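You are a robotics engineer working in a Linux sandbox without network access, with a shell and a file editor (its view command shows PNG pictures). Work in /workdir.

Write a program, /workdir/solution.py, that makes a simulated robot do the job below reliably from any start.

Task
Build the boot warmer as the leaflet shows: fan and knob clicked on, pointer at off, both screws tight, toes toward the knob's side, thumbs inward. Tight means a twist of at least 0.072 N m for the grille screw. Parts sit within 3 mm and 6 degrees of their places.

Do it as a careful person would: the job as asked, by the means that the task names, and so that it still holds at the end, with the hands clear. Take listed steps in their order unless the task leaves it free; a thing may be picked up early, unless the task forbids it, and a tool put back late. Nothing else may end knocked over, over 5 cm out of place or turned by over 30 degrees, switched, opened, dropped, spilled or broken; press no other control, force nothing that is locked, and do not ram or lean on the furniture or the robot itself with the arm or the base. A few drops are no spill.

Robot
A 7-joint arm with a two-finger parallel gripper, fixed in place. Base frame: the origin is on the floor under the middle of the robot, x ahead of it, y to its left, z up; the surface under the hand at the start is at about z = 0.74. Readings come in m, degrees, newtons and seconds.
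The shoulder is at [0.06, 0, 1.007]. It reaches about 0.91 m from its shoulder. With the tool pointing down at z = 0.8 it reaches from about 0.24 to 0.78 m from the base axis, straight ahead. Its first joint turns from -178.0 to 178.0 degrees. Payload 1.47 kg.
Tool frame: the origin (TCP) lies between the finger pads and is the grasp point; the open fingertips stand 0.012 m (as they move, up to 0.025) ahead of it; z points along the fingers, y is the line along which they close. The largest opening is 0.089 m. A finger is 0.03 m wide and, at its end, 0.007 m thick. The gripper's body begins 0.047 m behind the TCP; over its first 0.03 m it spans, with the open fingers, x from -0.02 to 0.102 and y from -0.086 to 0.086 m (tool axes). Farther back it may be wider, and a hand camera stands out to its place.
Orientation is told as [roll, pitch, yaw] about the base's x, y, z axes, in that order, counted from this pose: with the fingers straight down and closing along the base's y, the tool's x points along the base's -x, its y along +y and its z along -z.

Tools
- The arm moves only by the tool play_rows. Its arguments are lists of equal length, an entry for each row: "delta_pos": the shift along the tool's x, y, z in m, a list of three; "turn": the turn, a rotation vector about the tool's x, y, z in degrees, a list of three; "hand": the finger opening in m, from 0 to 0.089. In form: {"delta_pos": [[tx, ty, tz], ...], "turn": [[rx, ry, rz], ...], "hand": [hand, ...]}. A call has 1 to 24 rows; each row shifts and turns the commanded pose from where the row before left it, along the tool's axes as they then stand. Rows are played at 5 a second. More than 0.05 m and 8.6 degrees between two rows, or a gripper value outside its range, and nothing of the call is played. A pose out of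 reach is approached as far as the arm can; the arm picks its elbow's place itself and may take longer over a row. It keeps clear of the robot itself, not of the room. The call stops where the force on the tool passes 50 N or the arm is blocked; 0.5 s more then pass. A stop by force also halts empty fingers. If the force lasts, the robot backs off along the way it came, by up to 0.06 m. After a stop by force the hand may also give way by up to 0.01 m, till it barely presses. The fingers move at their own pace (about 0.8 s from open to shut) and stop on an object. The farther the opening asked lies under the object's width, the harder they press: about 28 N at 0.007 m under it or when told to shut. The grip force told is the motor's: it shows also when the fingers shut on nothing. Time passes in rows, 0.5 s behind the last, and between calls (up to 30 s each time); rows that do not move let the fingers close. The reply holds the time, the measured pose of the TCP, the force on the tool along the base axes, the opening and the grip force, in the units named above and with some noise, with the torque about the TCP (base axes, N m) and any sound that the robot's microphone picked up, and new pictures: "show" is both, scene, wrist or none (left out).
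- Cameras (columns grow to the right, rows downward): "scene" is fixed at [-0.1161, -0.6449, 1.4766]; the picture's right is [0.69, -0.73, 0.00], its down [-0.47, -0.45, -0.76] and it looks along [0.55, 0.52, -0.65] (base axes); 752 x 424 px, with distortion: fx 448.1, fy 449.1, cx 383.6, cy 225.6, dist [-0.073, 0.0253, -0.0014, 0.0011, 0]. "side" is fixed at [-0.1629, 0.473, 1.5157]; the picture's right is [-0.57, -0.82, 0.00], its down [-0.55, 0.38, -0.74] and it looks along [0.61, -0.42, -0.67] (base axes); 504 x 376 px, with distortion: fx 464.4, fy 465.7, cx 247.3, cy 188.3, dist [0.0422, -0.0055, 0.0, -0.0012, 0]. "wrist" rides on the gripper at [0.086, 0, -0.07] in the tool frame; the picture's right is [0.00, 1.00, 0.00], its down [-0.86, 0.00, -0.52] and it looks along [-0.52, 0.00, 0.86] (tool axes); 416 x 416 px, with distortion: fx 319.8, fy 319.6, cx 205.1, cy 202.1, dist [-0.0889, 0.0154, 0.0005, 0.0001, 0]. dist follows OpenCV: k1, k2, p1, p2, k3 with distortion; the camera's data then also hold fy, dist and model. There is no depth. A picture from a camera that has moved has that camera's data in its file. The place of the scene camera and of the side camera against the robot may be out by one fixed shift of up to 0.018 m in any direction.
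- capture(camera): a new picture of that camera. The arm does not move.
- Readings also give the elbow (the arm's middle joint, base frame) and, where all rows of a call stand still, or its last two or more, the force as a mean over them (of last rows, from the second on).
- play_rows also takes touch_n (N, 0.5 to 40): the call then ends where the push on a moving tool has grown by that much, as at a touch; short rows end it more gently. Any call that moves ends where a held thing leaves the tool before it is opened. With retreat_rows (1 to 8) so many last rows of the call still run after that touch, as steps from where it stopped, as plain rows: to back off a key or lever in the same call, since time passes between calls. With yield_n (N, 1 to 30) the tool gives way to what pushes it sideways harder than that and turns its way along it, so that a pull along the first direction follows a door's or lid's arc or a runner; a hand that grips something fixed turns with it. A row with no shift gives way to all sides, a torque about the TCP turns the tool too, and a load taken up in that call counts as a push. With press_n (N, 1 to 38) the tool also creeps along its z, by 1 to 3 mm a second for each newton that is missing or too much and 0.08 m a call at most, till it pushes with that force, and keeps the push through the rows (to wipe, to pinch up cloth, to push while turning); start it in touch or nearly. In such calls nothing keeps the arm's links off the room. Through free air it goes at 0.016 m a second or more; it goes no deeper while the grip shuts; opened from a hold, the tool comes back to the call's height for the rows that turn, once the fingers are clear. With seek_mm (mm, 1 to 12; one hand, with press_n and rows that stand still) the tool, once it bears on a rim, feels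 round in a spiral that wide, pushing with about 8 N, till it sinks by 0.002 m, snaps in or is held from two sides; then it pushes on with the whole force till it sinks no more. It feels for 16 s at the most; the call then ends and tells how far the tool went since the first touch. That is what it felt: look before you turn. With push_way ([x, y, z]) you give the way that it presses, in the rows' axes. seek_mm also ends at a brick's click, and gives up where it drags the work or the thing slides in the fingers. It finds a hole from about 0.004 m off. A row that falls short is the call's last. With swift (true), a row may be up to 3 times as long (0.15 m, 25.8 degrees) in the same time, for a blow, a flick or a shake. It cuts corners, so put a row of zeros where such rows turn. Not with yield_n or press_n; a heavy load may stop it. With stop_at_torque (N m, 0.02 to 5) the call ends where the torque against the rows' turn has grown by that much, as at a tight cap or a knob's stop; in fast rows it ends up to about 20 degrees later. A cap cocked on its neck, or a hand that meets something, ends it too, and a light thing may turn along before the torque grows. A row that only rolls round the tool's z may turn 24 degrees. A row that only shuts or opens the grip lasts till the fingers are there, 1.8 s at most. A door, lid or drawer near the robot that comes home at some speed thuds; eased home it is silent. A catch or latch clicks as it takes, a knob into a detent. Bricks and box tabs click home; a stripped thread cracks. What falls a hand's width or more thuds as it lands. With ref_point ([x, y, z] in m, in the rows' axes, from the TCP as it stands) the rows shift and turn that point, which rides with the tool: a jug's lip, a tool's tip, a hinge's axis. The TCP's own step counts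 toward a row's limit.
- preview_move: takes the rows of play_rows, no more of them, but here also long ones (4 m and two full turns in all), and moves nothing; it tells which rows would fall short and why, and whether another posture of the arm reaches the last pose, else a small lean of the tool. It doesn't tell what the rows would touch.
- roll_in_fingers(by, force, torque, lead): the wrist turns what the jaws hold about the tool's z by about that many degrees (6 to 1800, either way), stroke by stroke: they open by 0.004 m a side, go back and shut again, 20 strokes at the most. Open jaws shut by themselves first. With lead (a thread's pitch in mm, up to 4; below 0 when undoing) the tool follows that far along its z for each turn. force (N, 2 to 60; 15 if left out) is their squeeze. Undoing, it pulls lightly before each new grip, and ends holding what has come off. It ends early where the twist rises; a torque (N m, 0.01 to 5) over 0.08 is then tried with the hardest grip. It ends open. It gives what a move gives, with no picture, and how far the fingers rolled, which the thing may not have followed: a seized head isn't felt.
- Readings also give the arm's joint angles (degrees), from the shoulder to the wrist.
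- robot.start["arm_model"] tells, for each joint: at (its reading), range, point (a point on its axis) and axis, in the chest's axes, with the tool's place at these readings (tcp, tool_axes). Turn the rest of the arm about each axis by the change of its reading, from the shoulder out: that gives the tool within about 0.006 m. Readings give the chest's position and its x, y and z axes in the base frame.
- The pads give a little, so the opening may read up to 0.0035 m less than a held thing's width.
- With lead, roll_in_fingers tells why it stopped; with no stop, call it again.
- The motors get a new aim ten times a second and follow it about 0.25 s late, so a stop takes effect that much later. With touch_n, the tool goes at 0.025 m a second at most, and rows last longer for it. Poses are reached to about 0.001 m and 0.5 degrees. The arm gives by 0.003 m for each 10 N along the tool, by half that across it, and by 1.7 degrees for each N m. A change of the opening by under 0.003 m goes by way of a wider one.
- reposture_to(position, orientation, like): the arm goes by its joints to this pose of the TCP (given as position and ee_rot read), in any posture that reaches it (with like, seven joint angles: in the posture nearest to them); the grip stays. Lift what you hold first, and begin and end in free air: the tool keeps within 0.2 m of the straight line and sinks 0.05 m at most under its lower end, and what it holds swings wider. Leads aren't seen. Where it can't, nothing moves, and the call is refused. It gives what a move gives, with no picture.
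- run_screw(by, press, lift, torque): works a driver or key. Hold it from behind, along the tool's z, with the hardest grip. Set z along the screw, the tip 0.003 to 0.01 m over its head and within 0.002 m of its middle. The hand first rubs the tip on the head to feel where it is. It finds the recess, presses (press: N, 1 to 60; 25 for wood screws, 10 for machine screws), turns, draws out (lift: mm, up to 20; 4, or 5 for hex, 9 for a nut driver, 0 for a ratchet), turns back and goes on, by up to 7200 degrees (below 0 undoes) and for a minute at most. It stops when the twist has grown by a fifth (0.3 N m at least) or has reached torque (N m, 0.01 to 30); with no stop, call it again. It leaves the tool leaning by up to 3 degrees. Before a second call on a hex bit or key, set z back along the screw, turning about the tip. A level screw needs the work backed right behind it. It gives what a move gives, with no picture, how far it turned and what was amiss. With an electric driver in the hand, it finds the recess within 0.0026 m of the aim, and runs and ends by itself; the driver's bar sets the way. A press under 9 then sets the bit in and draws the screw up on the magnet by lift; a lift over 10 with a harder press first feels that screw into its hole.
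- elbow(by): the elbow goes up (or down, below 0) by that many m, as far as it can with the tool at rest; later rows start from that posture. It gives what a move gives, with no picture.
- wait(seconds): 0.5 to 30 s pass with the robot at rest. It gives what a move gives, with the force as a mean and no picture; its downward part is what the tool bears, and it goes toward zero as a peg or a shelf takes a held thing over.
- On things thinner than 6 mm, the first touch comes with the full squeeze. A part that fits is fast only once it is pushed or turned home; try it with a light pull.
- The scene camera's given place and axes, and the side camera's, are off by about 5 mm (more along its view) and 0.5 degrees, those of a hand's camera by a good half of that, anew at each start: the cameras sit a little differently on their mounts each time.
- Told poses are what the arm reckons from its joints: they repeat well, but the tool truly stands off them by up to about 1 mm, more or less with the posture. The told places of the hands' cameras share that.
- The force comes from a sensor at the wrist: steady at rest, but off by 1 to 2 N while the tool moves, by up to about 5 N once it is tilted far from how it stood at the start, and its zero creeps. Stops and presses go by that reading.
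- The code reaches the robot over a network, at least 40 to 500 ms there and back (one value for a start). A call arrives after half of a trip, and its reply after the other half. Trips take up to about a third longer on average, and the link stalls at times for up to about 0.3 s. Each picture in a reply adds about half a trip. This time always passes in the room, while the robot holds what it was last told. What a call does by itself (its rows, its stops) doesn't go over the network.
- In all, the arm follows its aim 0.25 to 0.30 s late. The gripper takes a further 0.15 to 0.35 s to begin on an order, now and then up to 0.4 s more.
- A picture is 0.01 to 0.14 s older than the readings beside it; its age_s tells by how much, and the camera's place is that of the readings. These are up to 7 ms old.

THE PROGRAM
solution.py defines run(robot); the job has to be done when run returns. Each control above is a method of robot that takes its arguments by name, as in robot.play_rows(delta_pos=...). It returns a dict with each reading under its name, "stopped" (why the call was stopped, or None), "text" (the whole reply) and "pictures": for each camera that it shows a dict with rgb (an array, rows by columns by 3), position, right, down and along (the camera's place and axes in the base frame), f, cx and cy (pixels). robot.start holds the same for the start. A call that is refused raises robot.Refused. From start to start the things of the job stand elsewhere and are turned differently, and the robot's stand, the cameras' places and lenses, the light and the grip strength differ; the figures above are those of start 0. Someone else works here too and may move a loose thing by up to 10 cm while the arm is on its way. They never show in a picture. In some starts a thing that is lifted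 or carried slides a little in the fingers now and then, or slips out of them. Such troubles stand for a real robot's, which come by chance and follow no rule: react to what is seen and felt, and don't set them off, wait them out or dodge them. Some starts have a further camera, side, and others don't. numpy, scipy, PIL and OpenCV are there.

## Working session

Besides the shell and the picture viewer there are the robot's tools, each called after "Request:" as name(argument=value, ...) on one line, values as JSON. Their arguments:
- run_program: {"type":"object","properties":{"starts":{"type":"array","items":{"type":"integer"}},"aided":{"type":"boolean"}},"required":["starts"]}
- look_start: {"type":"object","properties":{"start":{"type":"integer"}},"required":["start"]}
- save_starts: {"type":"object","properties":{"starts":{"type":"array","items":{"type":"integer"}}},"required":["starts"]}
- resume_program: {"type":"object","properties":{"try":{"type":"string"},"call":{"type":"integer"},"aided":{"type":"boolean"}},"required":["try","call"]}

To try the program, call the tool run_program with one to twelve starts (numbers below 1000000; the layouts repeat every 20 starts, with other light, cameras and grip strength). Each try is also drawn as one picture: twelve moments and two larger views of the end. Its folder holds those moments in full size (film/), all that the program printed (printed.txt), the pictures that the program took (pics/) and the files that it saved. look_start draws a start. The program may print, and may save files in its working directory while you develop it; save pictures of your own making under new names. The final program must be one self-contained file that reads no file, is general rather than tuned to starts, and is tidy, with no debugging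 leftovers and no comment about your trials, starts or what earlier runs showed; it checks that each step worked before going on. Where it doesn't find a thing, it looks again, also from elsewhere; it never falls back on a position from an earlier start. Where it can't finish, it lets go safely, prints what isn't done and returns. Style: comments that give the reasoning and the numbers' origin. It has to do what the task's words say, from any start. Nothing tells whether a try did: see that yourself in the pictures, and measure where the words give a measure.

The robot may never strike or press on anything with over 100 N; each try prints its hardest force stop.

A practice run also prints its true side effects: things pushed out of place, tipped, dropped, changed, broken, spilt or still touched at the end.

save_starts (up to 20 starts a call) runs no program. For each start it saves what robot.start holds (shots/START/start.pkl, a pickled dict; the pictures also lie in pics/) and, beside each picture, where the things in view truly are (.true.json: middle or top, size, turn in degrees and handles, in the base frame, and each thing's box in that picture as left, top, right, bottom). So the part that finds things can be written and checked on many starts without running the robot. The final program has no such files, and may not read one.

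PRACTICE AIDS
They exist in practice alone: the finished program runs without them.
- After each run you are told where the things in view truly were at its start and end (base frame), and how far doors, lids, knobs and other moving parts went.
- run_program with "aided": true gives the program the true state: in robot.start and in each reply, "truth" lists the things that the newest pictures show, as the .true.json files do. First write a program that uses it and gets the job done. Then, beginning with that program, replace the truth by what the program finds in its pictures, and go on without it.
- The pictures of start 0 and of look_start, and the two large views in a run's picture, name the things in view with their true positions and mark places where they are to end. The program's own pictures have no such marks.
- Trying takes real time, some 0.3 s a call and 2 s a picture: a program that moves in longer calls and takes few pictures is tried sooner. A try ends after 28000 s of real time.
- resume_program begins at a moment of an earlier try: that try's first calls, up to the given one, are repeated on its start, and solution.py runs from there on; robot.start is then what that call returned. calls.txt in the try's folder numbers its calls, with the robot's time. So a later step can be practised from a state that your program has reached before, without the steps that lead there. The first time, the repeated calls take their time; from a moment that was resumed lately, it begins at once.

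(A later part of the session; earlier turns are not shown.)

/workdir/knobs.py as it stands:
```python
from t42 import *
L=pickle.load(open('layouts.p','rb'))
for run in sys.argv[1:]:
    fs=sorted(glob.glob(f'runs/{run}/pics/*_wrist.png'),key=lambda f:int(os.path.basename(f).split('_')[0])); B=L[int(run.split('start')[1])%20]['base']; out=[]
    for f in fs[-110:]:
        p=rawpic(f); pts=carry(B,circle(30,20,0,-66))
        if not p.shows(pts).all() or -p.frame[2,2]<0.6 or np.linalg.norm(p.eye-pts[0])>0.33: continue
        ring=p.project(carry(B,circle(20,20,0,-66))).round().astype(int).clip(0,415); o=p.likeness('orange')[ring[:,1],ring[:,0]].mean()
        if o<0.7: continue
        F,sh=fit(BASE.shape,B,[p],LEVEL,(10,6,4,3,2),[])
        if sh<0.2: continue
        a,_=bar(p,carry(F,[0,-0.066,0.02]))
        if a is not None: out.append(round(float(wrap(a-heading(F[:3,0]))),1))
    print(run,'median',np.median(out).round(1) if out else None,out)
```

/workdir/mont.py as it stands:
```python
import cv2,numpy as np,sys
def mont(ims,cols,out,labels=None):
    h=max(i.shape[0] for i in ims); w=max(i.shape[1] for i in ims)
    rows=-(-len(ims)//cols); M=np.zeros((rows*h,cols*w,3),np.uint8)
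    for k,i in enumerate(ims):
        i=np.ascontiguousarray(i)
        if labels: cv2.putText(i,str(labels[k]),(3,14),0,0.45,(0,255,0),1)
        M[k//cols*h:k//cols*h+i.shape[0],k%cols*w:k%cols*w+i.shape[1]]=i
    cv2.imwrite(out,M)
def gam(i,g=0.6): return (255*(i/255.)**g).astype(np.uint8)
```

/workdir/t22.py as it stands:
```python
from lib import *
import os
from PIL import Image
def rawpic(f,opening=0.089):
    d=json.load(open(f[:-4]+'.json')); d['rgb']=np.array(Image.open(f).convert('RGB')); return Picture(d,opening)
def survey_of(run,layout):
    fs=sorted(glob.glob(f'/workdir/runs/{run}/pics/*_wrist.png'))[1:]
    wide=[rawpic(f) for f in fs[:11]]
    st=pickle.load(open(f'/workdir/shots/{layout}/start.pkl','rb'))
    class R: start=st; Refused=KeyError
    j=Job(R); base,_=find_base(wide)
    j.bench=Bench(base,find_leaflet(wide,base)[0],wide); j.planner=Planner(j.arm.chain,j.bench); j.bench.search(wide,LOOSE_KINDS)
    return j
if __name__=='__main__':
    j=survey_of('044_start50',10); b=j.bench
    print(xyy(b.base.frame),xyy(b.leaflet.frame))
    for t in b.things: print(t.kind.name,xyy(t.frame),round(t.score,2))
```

View /workdir/v/a.png

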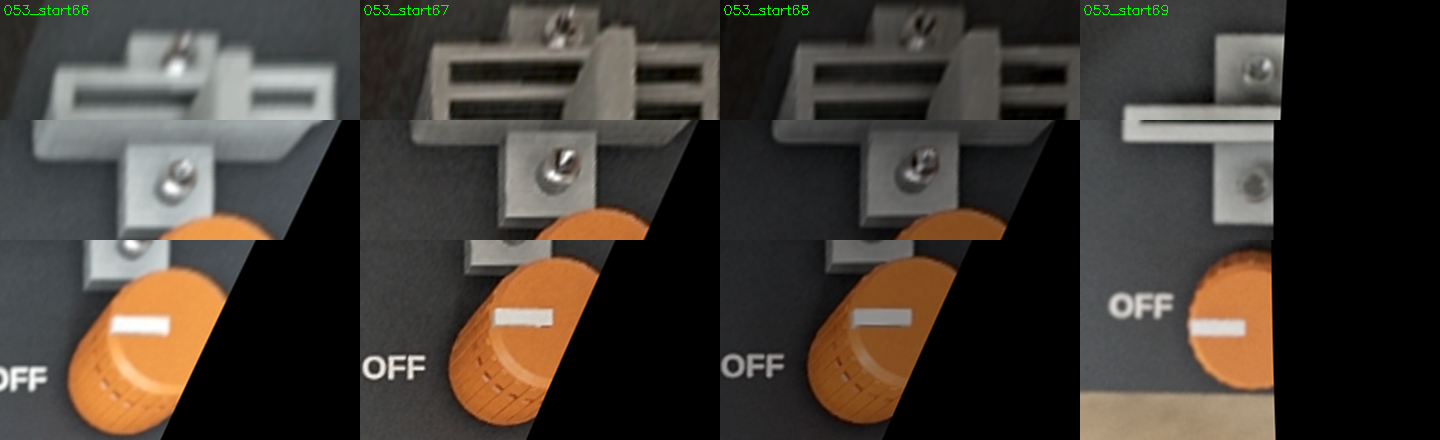

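Request:
run_program(starts=[72,73,74,75,76,77,78,79])

```text
start 72: the program ran to its end; ended at 1342 s after 966 calls; force stops 0; side effects: none; picture: runs/054_start72/film.png
truly, at the start (base frame, m): filter pad middle [0.609, -0.066, 0.748], turned -103.0 degrees; fan grille middle [0.619, 0.113, 0.752], turned -41.0 degrees; scent pod middle [0.299, 0.303, 0.758], turned -6.0 degrees; boot tube middle [0.213, 0.577, 0.795], turned 76.0 degrees; drip collar middle [0.357, 0.476, 0.746], turned 117.0 degrees; boot nozzle middle [0.428, 0.537, 0.77], turned 162.0 degrees; glove tube middle [0.342, 0.562, 0.772], turned -35.0 degrees; glove nozzle middle [0.7, 0.205, 0.775], turned -107.0 degrees; scent pod middle [0.174, 0.344, 0.758], turned 22.0 degrees; boot tube middle [0.103, 0.501, 0.795], turned -40.0 degrees; drip collar middle [0.098, 0.421, 0.746], turned 125.0 degrees; boot nozzle middle [0.254, 0.384, 0.77], turned 69.0 degrees; glove tube middle [0.506, 0.616, 0.772], turned 71.0 degrees; glove nozzle middle [0.752, -0.042, 0.775], turned 24.0 degrees; fan wheel middle [0.495, 0.058, 0.752], turned -38.0 degrees; grille screw middle [0.669, 0.054, 0.757], turned -51.0 degrees
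truly, at the end (base frame, m): filter pad middle [0.515, 0.302, 0.795], turned -136.0 degrees; fan grille middle [0.515, 0.303, 0.807], turned -46.0 degrees; scent pod middle [0.605, 0.262, 0.782], turned -44.0 degrees; boot tube middle [0.475, 0.394, 0.831], turned -45.0 degrees; drip collar middle [0.476, 0.394, 0.801], turned -46.0 degrees; boot nozzle middle [0.594, 0.252, 0.897], turned -45.0 degrees; glove tube middle [0.411, 0.33, 0.805], turned 135.0 degrees; glove nozzle middle [0.536, 0.204, 0.857], turned 135.0 degrees; boot tube middle [0.605, 0.263, 0.831], turned -45.0 degrees; drip collar middle [0.605, 0.263, 0.801], turned -45.0 degrees; boot nozzle middle [0.464, 0.383, 0.897], turned -46.0 degrees; glove tube middle [0.54, 0.199, 0.805], turned -45.0 degrees; glove nozzle middle [0.414, 0.327, 0.857], turned -45.0 degrees; fan wheel middle [0.515, 0.303, 0.772], turned -105.0 degrees; grille screw middle [0.483, 0.272, 0.793], turned -59.0 degrees; timer knob middle [0.458, 0.247, 0.805], turned -45.0 degrees
fitted: fan wheel
fitted: filter pad
fitted: grille
fitted: screw
fitted: screw
tightened: screw
tightened: screw
fitted: knob
fitted: scent pod
fitted: scent pod
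fitted: boot tube
fitted: boot tube
fitted: drip collar
fitted: drip collar
fitted: boot nozzle
fitted: boot nozzle
fitted: glove tube
fitted: glove tube
fitted: glove nozzle
fitted: glove nozzle

start 73: the program ran to its end; ended at 1384 s after 988 calls; force stops 0; side effects: none; picture: runs/054_start73/film.png
truly, at the start (base frame, m): filter pad middle [0.544, -0.383, 0.748], turned 173.0 degrees; fan grille middle [0.478, -0.262, 0.752], turned -81.0 degrees; scent pod middle [0.562, 0.305, 0.758], turned -167.0 degrees; boot tube middle [0.477, 0.196, 0.795], turned -111.0 degrees; drip collar middle [0.637, 0.419, 0.746], turned 76.0 degrees; boot nozzle middle [0.414, 0.328, 0.77], turned 175.0 degrees; glove tube middle [0.659, 0.117, 0.772], turned -145.0 degrees; glove nozzle middle [0.654, -0.199, 0.775], turned 20.0 degrees; scent pod middle [0.319, 0.191, 0.758], turned -81.0 degrees; boot tube middle [0.562, 0.231, 0.795], turned 124.0 degrees; drip collar middle [0.739, 0.331, 0.746], turned -135.0 degrees; boot nozzle middle [0.358, 0.457, 0.77], turned -89.0 degrees; glove tube middle [0.383, 0.104, 0.772], turned -42.0 degrees; glove nozzle middle [0.635, -0.48, 0.775], turned -88.0 degrees; fan wheel middle [0.313, -0.267, 0.752], turned -14.0 degrees; grille screw middle [0.376, -0.45, 0.75], turned 29.0 degrees
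truly, at the end (base frame, m): filter pad middle [0.529, -0.05, 0.795], turned 90.0 degrees; fan grille middle [0.529, -0.05, 0.807], turned -90.0 degrees; scent pod middle [0.565, -0.142, 0.782], turned 90.0 degrees; boot tube middle [0.565, 0.042, 0.831], turned -90.0 degrees; drip collar middle [0.565, 0.042, 0.801], turned 90.0 degrees; boot nozzle middle [0.548, -0.143, 0.897], turned -90.0 degrees; glove tube middle [0.474, 0.041, 0.805], turned -90.0 degrees; glove nozzle middle [0.475, -0.136, 0.857], turned 90.0 degrees; scent pod middle [0.565, 0.042, 0.782], turned -90.0 degrees; boot tube middle [0.565, -0.143, 0.831], turned 90.0 degrees; drip collar middle [0.565, -0.142, 0.801], turned 90.0 degrees; boot nozzle middle [0.549, 0.042, 0.897], turned -90.0 degrees; glove tube middle [0.474, -0.142, 0.805], turned 90.0 degrees; glove nozzle middle [0.474, 0.036, 0.857], turned -91.0 degrees; fan wheel middle [0.529, -0.05, 0.772], turned -60.0 degrees; grille screw middle [0.485, -0.05, 0.793], turned 106.0 degrees
fitted: fan wheel
fitted: filter pad
fitted: grille
fitted: screw
fitted: screw
tightened: screw
tightened: screw
fitted: knob
fitted: scent pod
fitted: scent pod
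fitted: boot tube
fitted: boot tube
fitted: drip collar
fitted: drip collar
fitted: boot nozzle
fitted: boot nozzle
fitted: glove tube
fitted: glove tube
fitted: glove nozzle
fitted: glove nozzle

start 74: the program ran to its end; ended at 1764 s after 1160 calls; force stops 0; side effects: none; picture: runs/054_start74/film.png
truly, at the start (base frame, m): filter pad middle [0.421, -0.345, 0.748], turned -2.0 degrees; fan grille middle [0.799, -0.375, 0.752], turned -147.0 degrees; scent pod middle [0.451, 0.185, 0.758], turned 91.0 degrees; boot tube middle [0.652, 0.219, 0.795], turned 148.0 degrees; drip collar middle [0.525, 0.109, 0.746], turned -85.0 degrees; boot nozzle middle [0.595, 0.12, 0.77], turned 1.0 degrees; glove tube middle [0.469, 0.31, 0.772], turned 122.0 degrees; glove nozzle middle [0.525, -0.483, 0.775], turned -128.0 degrees; scent pod middle [0.51, 0.176, 0.758], turned 159.0 degrees; boot tube middle [0.447, 0.097, 0.795], turned 51.0 degrees; drip collar middle [0.745, 0.339, 0.746], turned 153.0 degrees; boot nozzle middle [0.692, 0.13, 0.77], turned -143.0 degrees; glove tube middle [0.76, -0.004, 0.772], turned 177.0 degrees; glove nozzle middle [0.7, -0.385, 0.775], turned -54.0 degrees; fan wheel middle [0.442, -0.25, 0.752], turned 2.0 degrees; grille screw middle [0.538, -0.383, 0.75], turned -142.0 degrees
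truly, at the end (base frame, m): filter pad middle [0.627, -0.1, 0.795], turned -91.0 degrees; fan grille middle [0.628, -0.1, 0.807], turned -91.0 degrees; scent pod middle [0.662, -0.192, 0.782], turned 89.0 degrees; boot tube middle [0.663, -0.192, 0.831], turned 89.0 degrees; drip collar middle [0.665, -0.009, 0.801], turned -91.0 degrees; boot nozzle middle [0.646, -0.193, 0.897], turned -91.0 degrees; glove tube middle [0.574, -0.008, 0.805], turned -91.0 degrees; glove nozzle middle [0.575, -0.014, 0.857], turned -91.0 degrees; scent pod middle [0.665, -0.008, 0.782], turned 88.0 degrees; boot tube middle [0.665, -0.008, 0.831], turned 89.0 degrees; drip collar middle [0.662, -0.193, 0.801], turned 89.0 degrees; boot nozzle middle [0.648, -0.008, 0.897], turned -91.0 degrees; glove tube middle [0.571, -0.191, 0.805], turned 89.0 degrees; glove nozzle middle [0.57, -0.186, 0.857], turned 89.0 degrees; fan wheel middle [0.628, -0.1, 0.772], turned -6.0 degrees; grille screw middle [0.584, -0.099, 0.793], turned -136.0 degrees
fitted: fan wheel
fitted: filter pad
setback: no free way was found
setback: the grille slipped out of the fingers
setback: the grille did not stay in its place
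fitted: grille
fitted: screw
fitted: screw
setback: a screw did not go down as it was turned
tightened: screw
setback: a screw did not go down as it was turned
tightened: screw
fitted: knob
fitted: scent pod
fitted: scent pod
fitted: boot tube
fitted: boot tube
fitted: drip collar
fitted: drip collar
fitted: boot nozzle
fitted: boot nozzle
fitted: glove tube
fitted: glove tube
fitted: glove nozzle
fitted: glove nozzle

start 75: the program ran to its end; ended at 1531 s after 1015 calls; force stops 0; side effects: none; picture: runs/054_start75/film.png
truly, at the start (base frame, m): filter pad middle [0.391, -0.363, 0.748], turned 169.0 degrees; fan grille middle [0.463, -0.261, 0.752], turned -95.0 degrees; scent pod middle [0.564, 0.269, 0.758], turned -22.0 degrees; boot tube middle [0.581, 0.17, 0.795], turned -174.0 degrees; drip collar middle [0.835, 0.255, 0.746], turned 136.0 degrees; boot nozzle middle [0.414, 0.333, 0.77], turned 42.0 degrees; glove tube middle [0.521, 0.34, 0.772], turned -160.0 degrees; glove nozzle middle [0.66, -0.489, 0.775], turned 22.0 degrees; scent pod middle [0.447, 0.215, 0.758], turned -126.0 degrees; boot tube middle [0.717, 0.04, 0.795], turned -119.0 degrees; drip collar middle [0.713, 0.297, 0.746], turned 119.0 degrees; boot nozzle middle [0.395, 0.132, 0.77], turned 70.0 degrees; glove tube middle [0.642, 0.117, 0.772], turned -90.0 degrees; glove nozzle middle [0.353, -0.281, 0.775], turned 111.0 degrees; fan wheel middle [0.684, -0.283, 0.752], turned -146.0 degrees; grille screw middle [0.539, -0.415, 0.75], turned 63.0 degrees
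truly, at the end (base frame, m): filter pad middle [0.578, -0.051, 0.795], turned 90.0 degrees; fan grille middle [0.577, -0.051, 0.807], turned -90.0 degrees; scent pod middle [0.615, 0.041, 0.782], turned -90.0 degrees; boot tube middle [0.615, 0.041, 0.831], turned 89.0 degrees; drip collar middle [0.614, -0.142, 0.801], turned 90.0 degrees; boot nozzle middle [0.598, 0.041, 0.897], turned -90.0 degrees; glove tube middle [0.523, -0.143, 0.805], turned -90.0 degrees; glove nozzle middle [0.522, -0.137, 0.857], turned 90.0 degrees; scent pod middle [0.614, -0.143, 0.782], turned -90.0 degrees; boot tube middle [0.614, -0.142, 0.831], turned -90.0 degrees; drip collar middle [0.615, 0.041, 0.801], turned 90.0 degrees; boot nozzle middle [0.598, -0.142, 0.897], turned -90.0 degrees; glove tube middle [0.523, 0.042, 0.805], turned 90.0 degrees; glove nozzle middle [0.523, 0.036, 0.857], turned -90.0 degrees; fan wheel middle [0.578, -0.05, 0.772], turned 177.0 degrees; grille screw middle [0.534, -0.05, 0.793], turned 138.0 degrees
fitted: fan wheel
fitted: filter pad
fitted: grille
fitted: screw
fitted: screw
setback: the screw's recess was not found
tightened: screw
tightened: screw
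fitted: knob
fitted: scent pod
fitted: scent pod
fitted: boot tube
fitted: boot tube
fitted: drip collar
fitted: drip collar
fitted: boot nozzle
setback: the boot nozzle was not where it had been
fitted: boot nozzle
fitted: glove tube
fitted: glove tube
fitted: glove nozzle
fitted: glove nozzle

start 76: the program ran to its end; ended at 2710 s after 1511 calls; force stops 0; side effects: none; picture: runs/054_start76/film.png
truly, at the start (base frame, m): filter pad middle [0.652, 0.176, 0.748], turned 123.0 degrees; fan grille middle [0.47, 0.099, 0.752], turned -69.0 degrees; scent pod middle [0.035, 0.633, 0.758], turned 107.0 degrees; boot tube middle [0.128, 0.562, 0.795], turned 64.0 degrees; drip collar middle [0.165, 0.418, 0.746], turned 120.0 degrees; boot nozzle middle [0.216, 0.644, 0.77], turned 158.0 degrees; glove tube middle [0.073, 0.406, 0.772], turned -142.0 degrees; glove nozzle middle [0.563, 0.442, 0.775], turned -8.0 degrees; scent pod middle [0.279, 0.584, 0.758], turned -20.0 degrees; boot tube middle [0.192, 0.521, 0.795], turned -116.0 degrees; drip collar middle [0.264, 0.491, 0.746], turned 160.0 degrees; boot nozzle middle [0.383, 0.756, 0.77], turned 20.0 degrees; glove tube middle [0.485, 0.508, 0.772], turned -167.0 degrees; glove nozzle middle [0.726, 0.085, 0.775], turned -27.0 degrees; fan wheel middle [0.531, -0.053, 0.752], turned 42.0 degrees; grille screw middle [0.544, 0.167, 0.75], turned -144.0 degrees
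truly, at the end (base frame, m): filter pad middle [0.444, 0.374, 0.795], turned 45.0 degrees; fan grille middle [0.445, 0.374, 0.807], turned -45.0 degrees; scent pod middle [0.406, 0.465, 0.782], turned -45.0 degrees; boot tube middle [0.405, 0.465, 0.831], turned -45.0 degrees; drip collar middle [0.405, 0.465, 0.801], turned -45.0 degrees; boot nozzle middle [0.395, 0.454, 0.897], turned -45.0 degrees; glove tube middle [0.341, 0.401, 0.805], turned -46.0 degrees; glove nozzle middle [0.345, 0.397, 0.857], turned -46.0 degrees; scent pod middle [0.535, 0.334, 0.782], turned -45.0 degrees; boot tube middle [0.535, 0.335, 0.831], turned -45.0 degrees; drip collar middle [0.535, 0.334, 0.801], turned -46.0 degrees; boot nozzle middle [0.524, 0.323, 0.897], turned -46.0 degrees; glove tube middle [0.471, 0.27, 0.805], turned -45.0 degrees; glove nozzle middle [0.468, 0.274, 0.857], turned 135.0 degrees; fan wheel middle [0.445, 0.374, 0.772], turned 43.0 degrees; grille screw middle [0.413, 0.343, 0.793], turned 158.0 degrees
fitted: fan wheel
setback: the screw was not where it had been
setback: the fingers did not close on the filter pad as they should
fitted: filter pad
fitted: grille
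fitted: screw
fitted: screw
tightened: screw
tightened: screw
fitted: knob
fitted: scent pod
fitted: scent pod
fitted: boot tube
setback: the boot tube slipped out of the fingers
fitted: boot tube
fitted: drip collar
fitted: drip collar
fitted: boot nozzle
setback: no free way was found
setback: no free way was found
setback: a move fell short (None)
setback: a move fell short (None)
setback: the glove nozzle needs another grasp
setback: no free way was found
fitted: boot nozzle
fitted: glove tube
fitted: glove tube
fitted: glove nozzle
fitted: glove nozzle

start 77: the program ran to its end; ended at 2220 s after 1306 calls; force stops 0; side effects: none; picture: runs/054_start77/film.png
truly, at the start (base frame, m): filter pad middle [0.829, 0.133, 0.748], turned -67.0 degrees; fan grille middle [0.519, 0.233, 0.752], turned -57.0 degrees; scent pod middle [0.014, 0.653, 0.758], turned -158.0 degrees; boot tube middle [0.353, 0.702, 0.795], turned 59.0 degrees; drip collar middle [0.193, 0.529, 0.746], turned -68.0 degrees; boot nozzle middle [0.282, 0.573, 0.77], turned 138.0 degrees; glove tube middle [0.227, 0.61, 0.772], turned -153.0 degrees; glove nozzle middle [0.68, 0.204, 0.775], turned 36.0 degrees; scent pod middle [0.23, 0.791, 0.758], turned 71.0 degrees; boot tube middle [0.117, 0.647, 0.795], turned 149.0 degrees; drip collar middle [0.017, 0.512, 0.746], turned 43.0 degrees; boot nozzle middle [0.224, 0.683, 0.77], turned -49.0 degrees; glove tube middle [0.101, 0.402, 0.772], turned -49.0 degrees; glove nozzle middle [0.681, -0.03, 0.775], turned 139.0 degrees; fan wheel middle [0.616, 0.282, 0.752], turned 139.0 degrees; grille screw middle [0.489, 0.126, 0.75], turned 41.0 degrees
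truly, at the end (base frame, m): filter pad middle [0.409, 0.41, 0.795], turned -45.0 degrees; fan grille middle [0.408, 0.409, 0.807], turned -45.0 degrees; scent pod middle [0.369, 0.499, 0.782], turned 135.0 degrees; boot tube middle [0.499, 0.37, 0.831], turned -46.0 degrees; drip collar middle [0.499, 0.37, 0.801], turned 133.0 degrees; boot nozzle middle [0.357, 0.488, 0.897], turned -45.0 degrees; glove tube middle [0.435, 0.305, 0.805], turned 135.0 degrees; glove nozzle middle [0.431, 0.309, 0.857], turned 135.0 degrees; scent pod middle [0.499, 0.369, 0.782], turned -45.0 degrees; boot tube middle [0.369, 0.5, 0.831], turned 135.0 degrees; drip collar middle [0.369, 0.499, 0.801], turned -44.0 degrees; boot nozzle middle [0.487, 0.358, 0.897], turned -46.0 degrees; glove tube middle [0.305, 0.435, 0.805], turned 135.0 degrees; glove nozzle middle [0.31, 0.431, 0.857], turned -45.0 degrees; fan wheel middle [0.408, 0.409, 0.772], turned 84.0 degrees; grille screw middle [0.377, 0.378, 0.793], turned -91.0 degrees
the fan wheel was felt to go in, but could not be seen there
fitted: fan wheel
setback: the filter pad did not go in
setback: the filter pad slipped out of the fingers
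fitted: filter pad
fitted: grille
fitted: screw
fitted: screw
tightened: screw
setback: a screw did not go down as it was turned
tightened: screw
fitted: knob
fitted: scent pod
fitted: scent pod
fitted: boot tube
fitted: boot tube
fitted: drip collar
fitted: drip collar
fitted: boot nozzle
fitted: boot nozzle
fitted: glove tube
fitted: glove tube
fitted: glove nozzle
fitted: glove nozzle

start 78: the program ran to its end; ended at 1744 s after 1206 calls; force stops 0; side effects: none; picture: runs/054_start78/film.png
truly, at the start (base frame, m): filter pad middle [0.688, -0.114, 0.748], turned 5.0 degrees; fan grille middle [0.539, 0.167, 0.752], turned 130.0 degrees; scent pod middle [0.379, 0.595, 0.758], turned 179.0 degrees; boot tube middle [0.58, 0.448, 0.795], turned -63.0 degrees; drip collar middle [0.203, 0.505, 0.746], turned -79.0 degrees; boot nozzle middle [0.129, 0.429, 0.77], turned -154.0 degrees; glove tube middle [0.277, 0.599, 0.772], turned -73.0 degrees; glove nozzle middle [0.656, 0.353, 0.775], turned 112.0 degrees; scent pod middle [0.103, 0.567, 0.758], turned -108.0 degrees; boot tube middle [0.166, 0.62, 0.795], turned 123.0 degrees; drip collar middle [0.063, 0.725, 0.746], turned 169.0 degrees; boot nozzle middle [0.361, 0.754, 0.77], turned 112.0 degrees; glove tube middle [0.051, 0.526, 0.772], turned -85.0 degrees; glove nozzle middle [0.488, 0.058, 0.775], turned -90.0 degrees; fan wheel middle [0.72, 0.129, 0.752], turned -46.0 degrees; grille screw middle [0.709, 0.196, 0.75], turned -97.0 degrees
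truly, at the end (base frame, m): filter pad middle [0.445, 0.374, 0.795], turned -45.0 degrees; fan grille middle [0.446, 0.373, 0.807], turned 135.0 degrees; scent pod middle [0.535, 0.334, 0.782], turned 133.0 degrees; boot tube middle [0.535, 0.333, 0.831], turned -45.0 degrees; drip collar middle [0.405, 0.465, 0.801], turned 135.0 degrees; boot nozzle middle [0.394, 0.454, 0.897], turned -45.0 degrees; glove tube middle [0.341, 0.401, 0.805], turned -45.0 degrees; glove nozzle middle [0.345, 0.397, 0.857], turned -45.0 degrees; scent pod middle [0.405, 0.464, 0.782], turned 135.0 degrees; boot tube middle [0.406, 0.464, 0.831], turned 135.0 degrees; drip collar middle [0.535, 0.333, 0.801], turned 135.0 degrees; boot nozzle middle [0.523, 0.323, 0.897], turned -45.0 degrees; glove tube middle [0.47, 0.27, 0.805], turned -45.0 degrees; glove nozzle middle [0.466, 0.274, 0.857], turned 135.0 degrees; fan wheel middle [0.445, 0.374, 0.772], turned -117.0 degrees; grille screw middle [0.413, 0.343, 0.793], turned -139.0 degrees
fitted: fan wheel
fitted: filter pad
fitted: grille
fitted: screw
fitted: screw
tightened: screw
tightened: screw
fitted: knob
fitted: scent pod
fitted: scent pod
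fitted: boot tube
fitted: boot tube
setback: the drip collar slipped out of the fingers
fitted: drip collar
fitted: drip collar
fitted: boot nozzle
fitted: boot nozzle
setback: the glove tube slipped out of the fingers
fitted: glove tube
fitted: glove tube
fitted: glove nozzle
fitted: glove nozzle

start 79: the program ran to its end; ended at 2209 s after 1323 calls; force stops 0; side effects: none; picture: runs/054_start79/film.png
truly, at the start (base frame, m): filter pad middle [0.602, 0.078, 0.748], turned 8.0 degrees; fan grille middle [0.832, -0.11, 0.752], turned 138.0 degrees; scent pod middle [0.364, 0.55, 0.758], turned 163.0 degrees; boot tube middle [0.323, 0.49, 0.795], turned -39.0 degrees; drip collar middle [0.039, 0.513, 0.746], turned 28.0 degrees; boot nozzle middle [0.143, 0.631, 0.77], turned 99.0 degrees; glove tube middle [0.082, 0.424, 0.772], turned 53.0 degrees; glove nozzle middle [0.632, 0.377, 0.775], turned 60.0 degrees; scent pod middle [0.31, 0.285, 0.758], turned 12.0 degrees; boot tube middle [0.311, 0.621, 0.795], turned 25.0 degrees; drip collar middle [0.2, 0.409, 0.746], turned -158.0 degrees; boot nozzle middle [0.408, 0.61, 0.77], turned -126.0 degrees; glove tube middle [0.386, 0.419, 0.772], turned 14.0 degrees; glove nozzle middle [0.745, 0.178, 0.775], turned -95.0 degrees; fan wheel middle [0.552, -0.042, 0.752], turned -175.0 degrees; grille screw middle [0.497, 0.081, 0.75], turned 106.0 degrees
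truly, at the end (base frame, m): filter pad middle [0.515, 0.304, 0.795], turned -45.0 degrees; fan grille middle [0.516, 0.304, 0.807], turned -45.0 degrees; scent pod middle [0.607, 0.264, 0.782], turned 135.0 degrees; boot tube middle [0.476, 0.394, 0.831], turned -45.0 degrees; drip collar middle [0.476, 0.393, 0.801], turned -46.0 degrees; boot nozzle middle [0.464, 0.382, 0.897], turned -46.0 degrees; glove tube middle [0.541, 0.2, 0.805], turned 135.0 degrees; glove nozzle middle [0.536, 0.204, 0.857], turned 135.0 degrees; scent pod middle [0.476, 0.394, 0.782], turned -44.0 degrees; boot tube middle [0.606, 0.263, 0.831], turned -45.0 degrees; drip collar middle [0.606, 0.263, 0.801], turned 135.0 degrees; boot nozzle middle [0.595, 0.252, 0.897], turned -45.0 degrees; glove tube middle [0.412, 0.33, 0.805], turned -45.0 degrees; glove nozzle middle [0.416, 0.325, 0.857], turned -45.0 degrees; fan wheel middle [0.515, 0.304, 0.772], turned 135.0 degrees; grille screw middle [0.484, 0.272, 0.793], turned -135.0 degrees
fitted: fan wheel
setback: the filter pad slipped out of the fingers
setback: the fingers did not close on the filter pad as they should
fitted: filter pad
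fitted: grille
fitted: screw
fitted: screw
tightened: screw
setback: the screwdriver had slid too far in the fingers
setback: a screw did not go down as it was turned
tightened: screw
fitted: knob
fitted: scent pod
fitted: scent pod
fitted: boot tube
fitted: boot tube
fitted: drip collar
fitted: drip collar
fitted: boot nozzle
fitted: boot nozzle
fitted: glove tube
fitted: glove tube
fitted: glove nozzle
fitted: glove nozzle
```

```bash
cd /workdir && R=$(ls runs | grep ^054); python3 knobs.py $R; python3 ends.py $R; python3 - <<'EOF'
import cv2,numpy as np
from mont import mont
ims=[cv2.imread(f'runs/054_start{s}/film.png')[619:980,0:640] for s in (74,76,77,79)]
mont(ims,2,'v/b.png',['74','76','77','79'])
EOF
```

```text
054_start72 median -0.6 [-0.6, -0.5, -0.7, -16.2, 0.6, -0.8, -0.6]
054_start73 median 0.5 [-9.4, 0.5, 0.6, 0.7, -0.5, 2.3, -0.3, 0.2, 0.5, 3.9]
054_start74 median 0.2 [-6.1, 1.0, -1.6, 0.2, 0.0, 4.2, -2.5, 0.9, 0.3, 0.5]
054_start75 median 0.5 [0.5, -0.2, 0.8, -0.8, 0.7]
054_start76 median -1.3 [0.6, -3.2]
054_start77 median -0.0 [-3.8, 0.3, -0.0, 0.1, 0.4, -0.1, -0.4, -0.4]
054_start78 median 0.2 [0.0, 0.6, 1.6, 0.2, -0.5, 0.7, 0.2, -0.7, -0.1]
054_start79 median -2.2 [-4.0, -1.5, -1.8, -2.0, -2.9, -0.7, -2.4, -2.4]
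```

View /workdir/v/a.png

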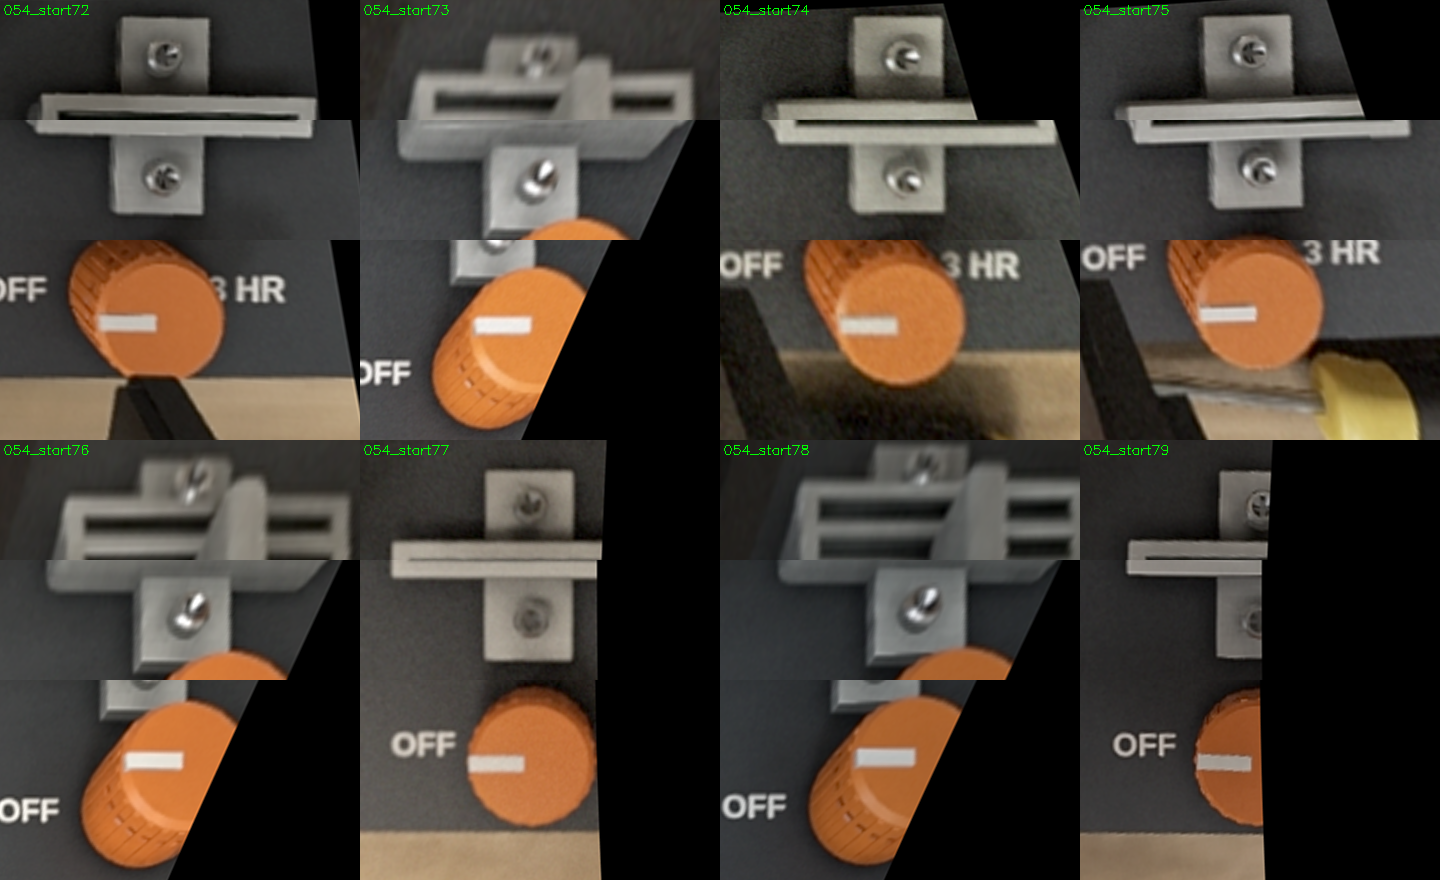

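View /workdir/v/b.png

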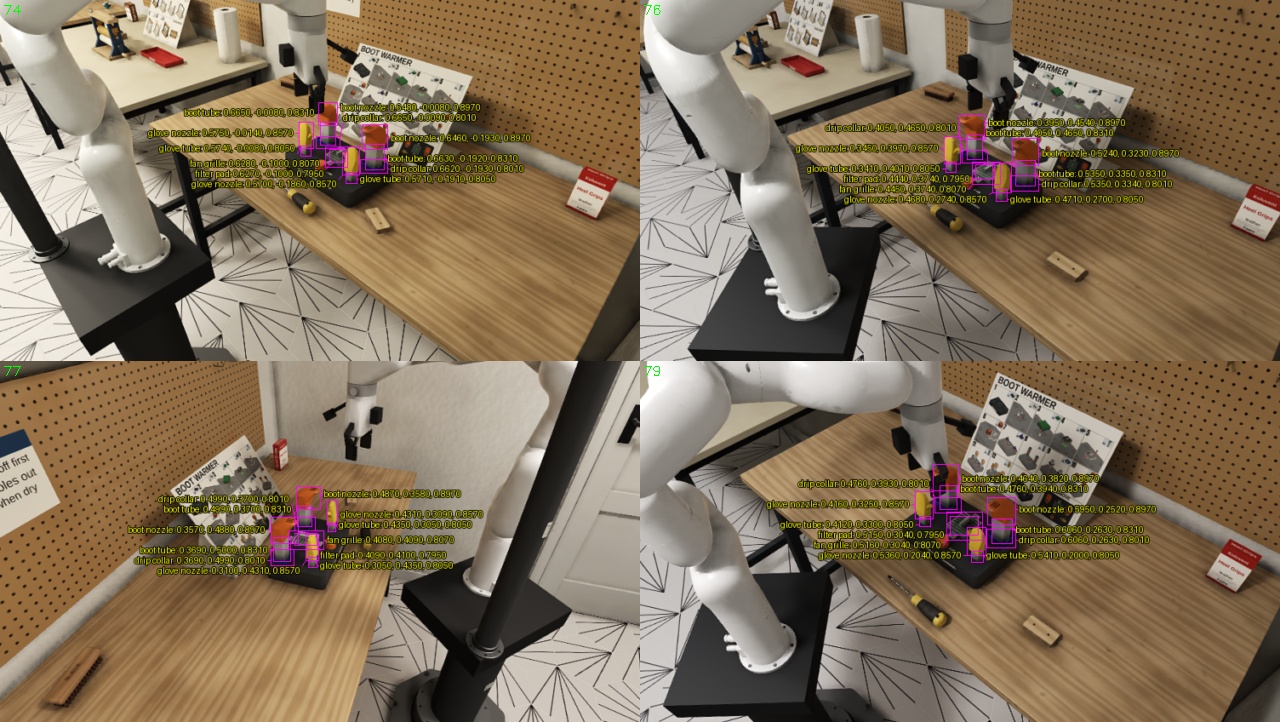

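```bash
cd /workdir && cmp solution.py sol_v48.py && echo same && python3 -m py_compile solution.py && wc solution.py && grep -nE "open\(|pickle|truth|imwrite|np\.load|np\.save|\.save\(" solution.py | head -20
```

```text
same
  2631  17582 141841 solution.py
```

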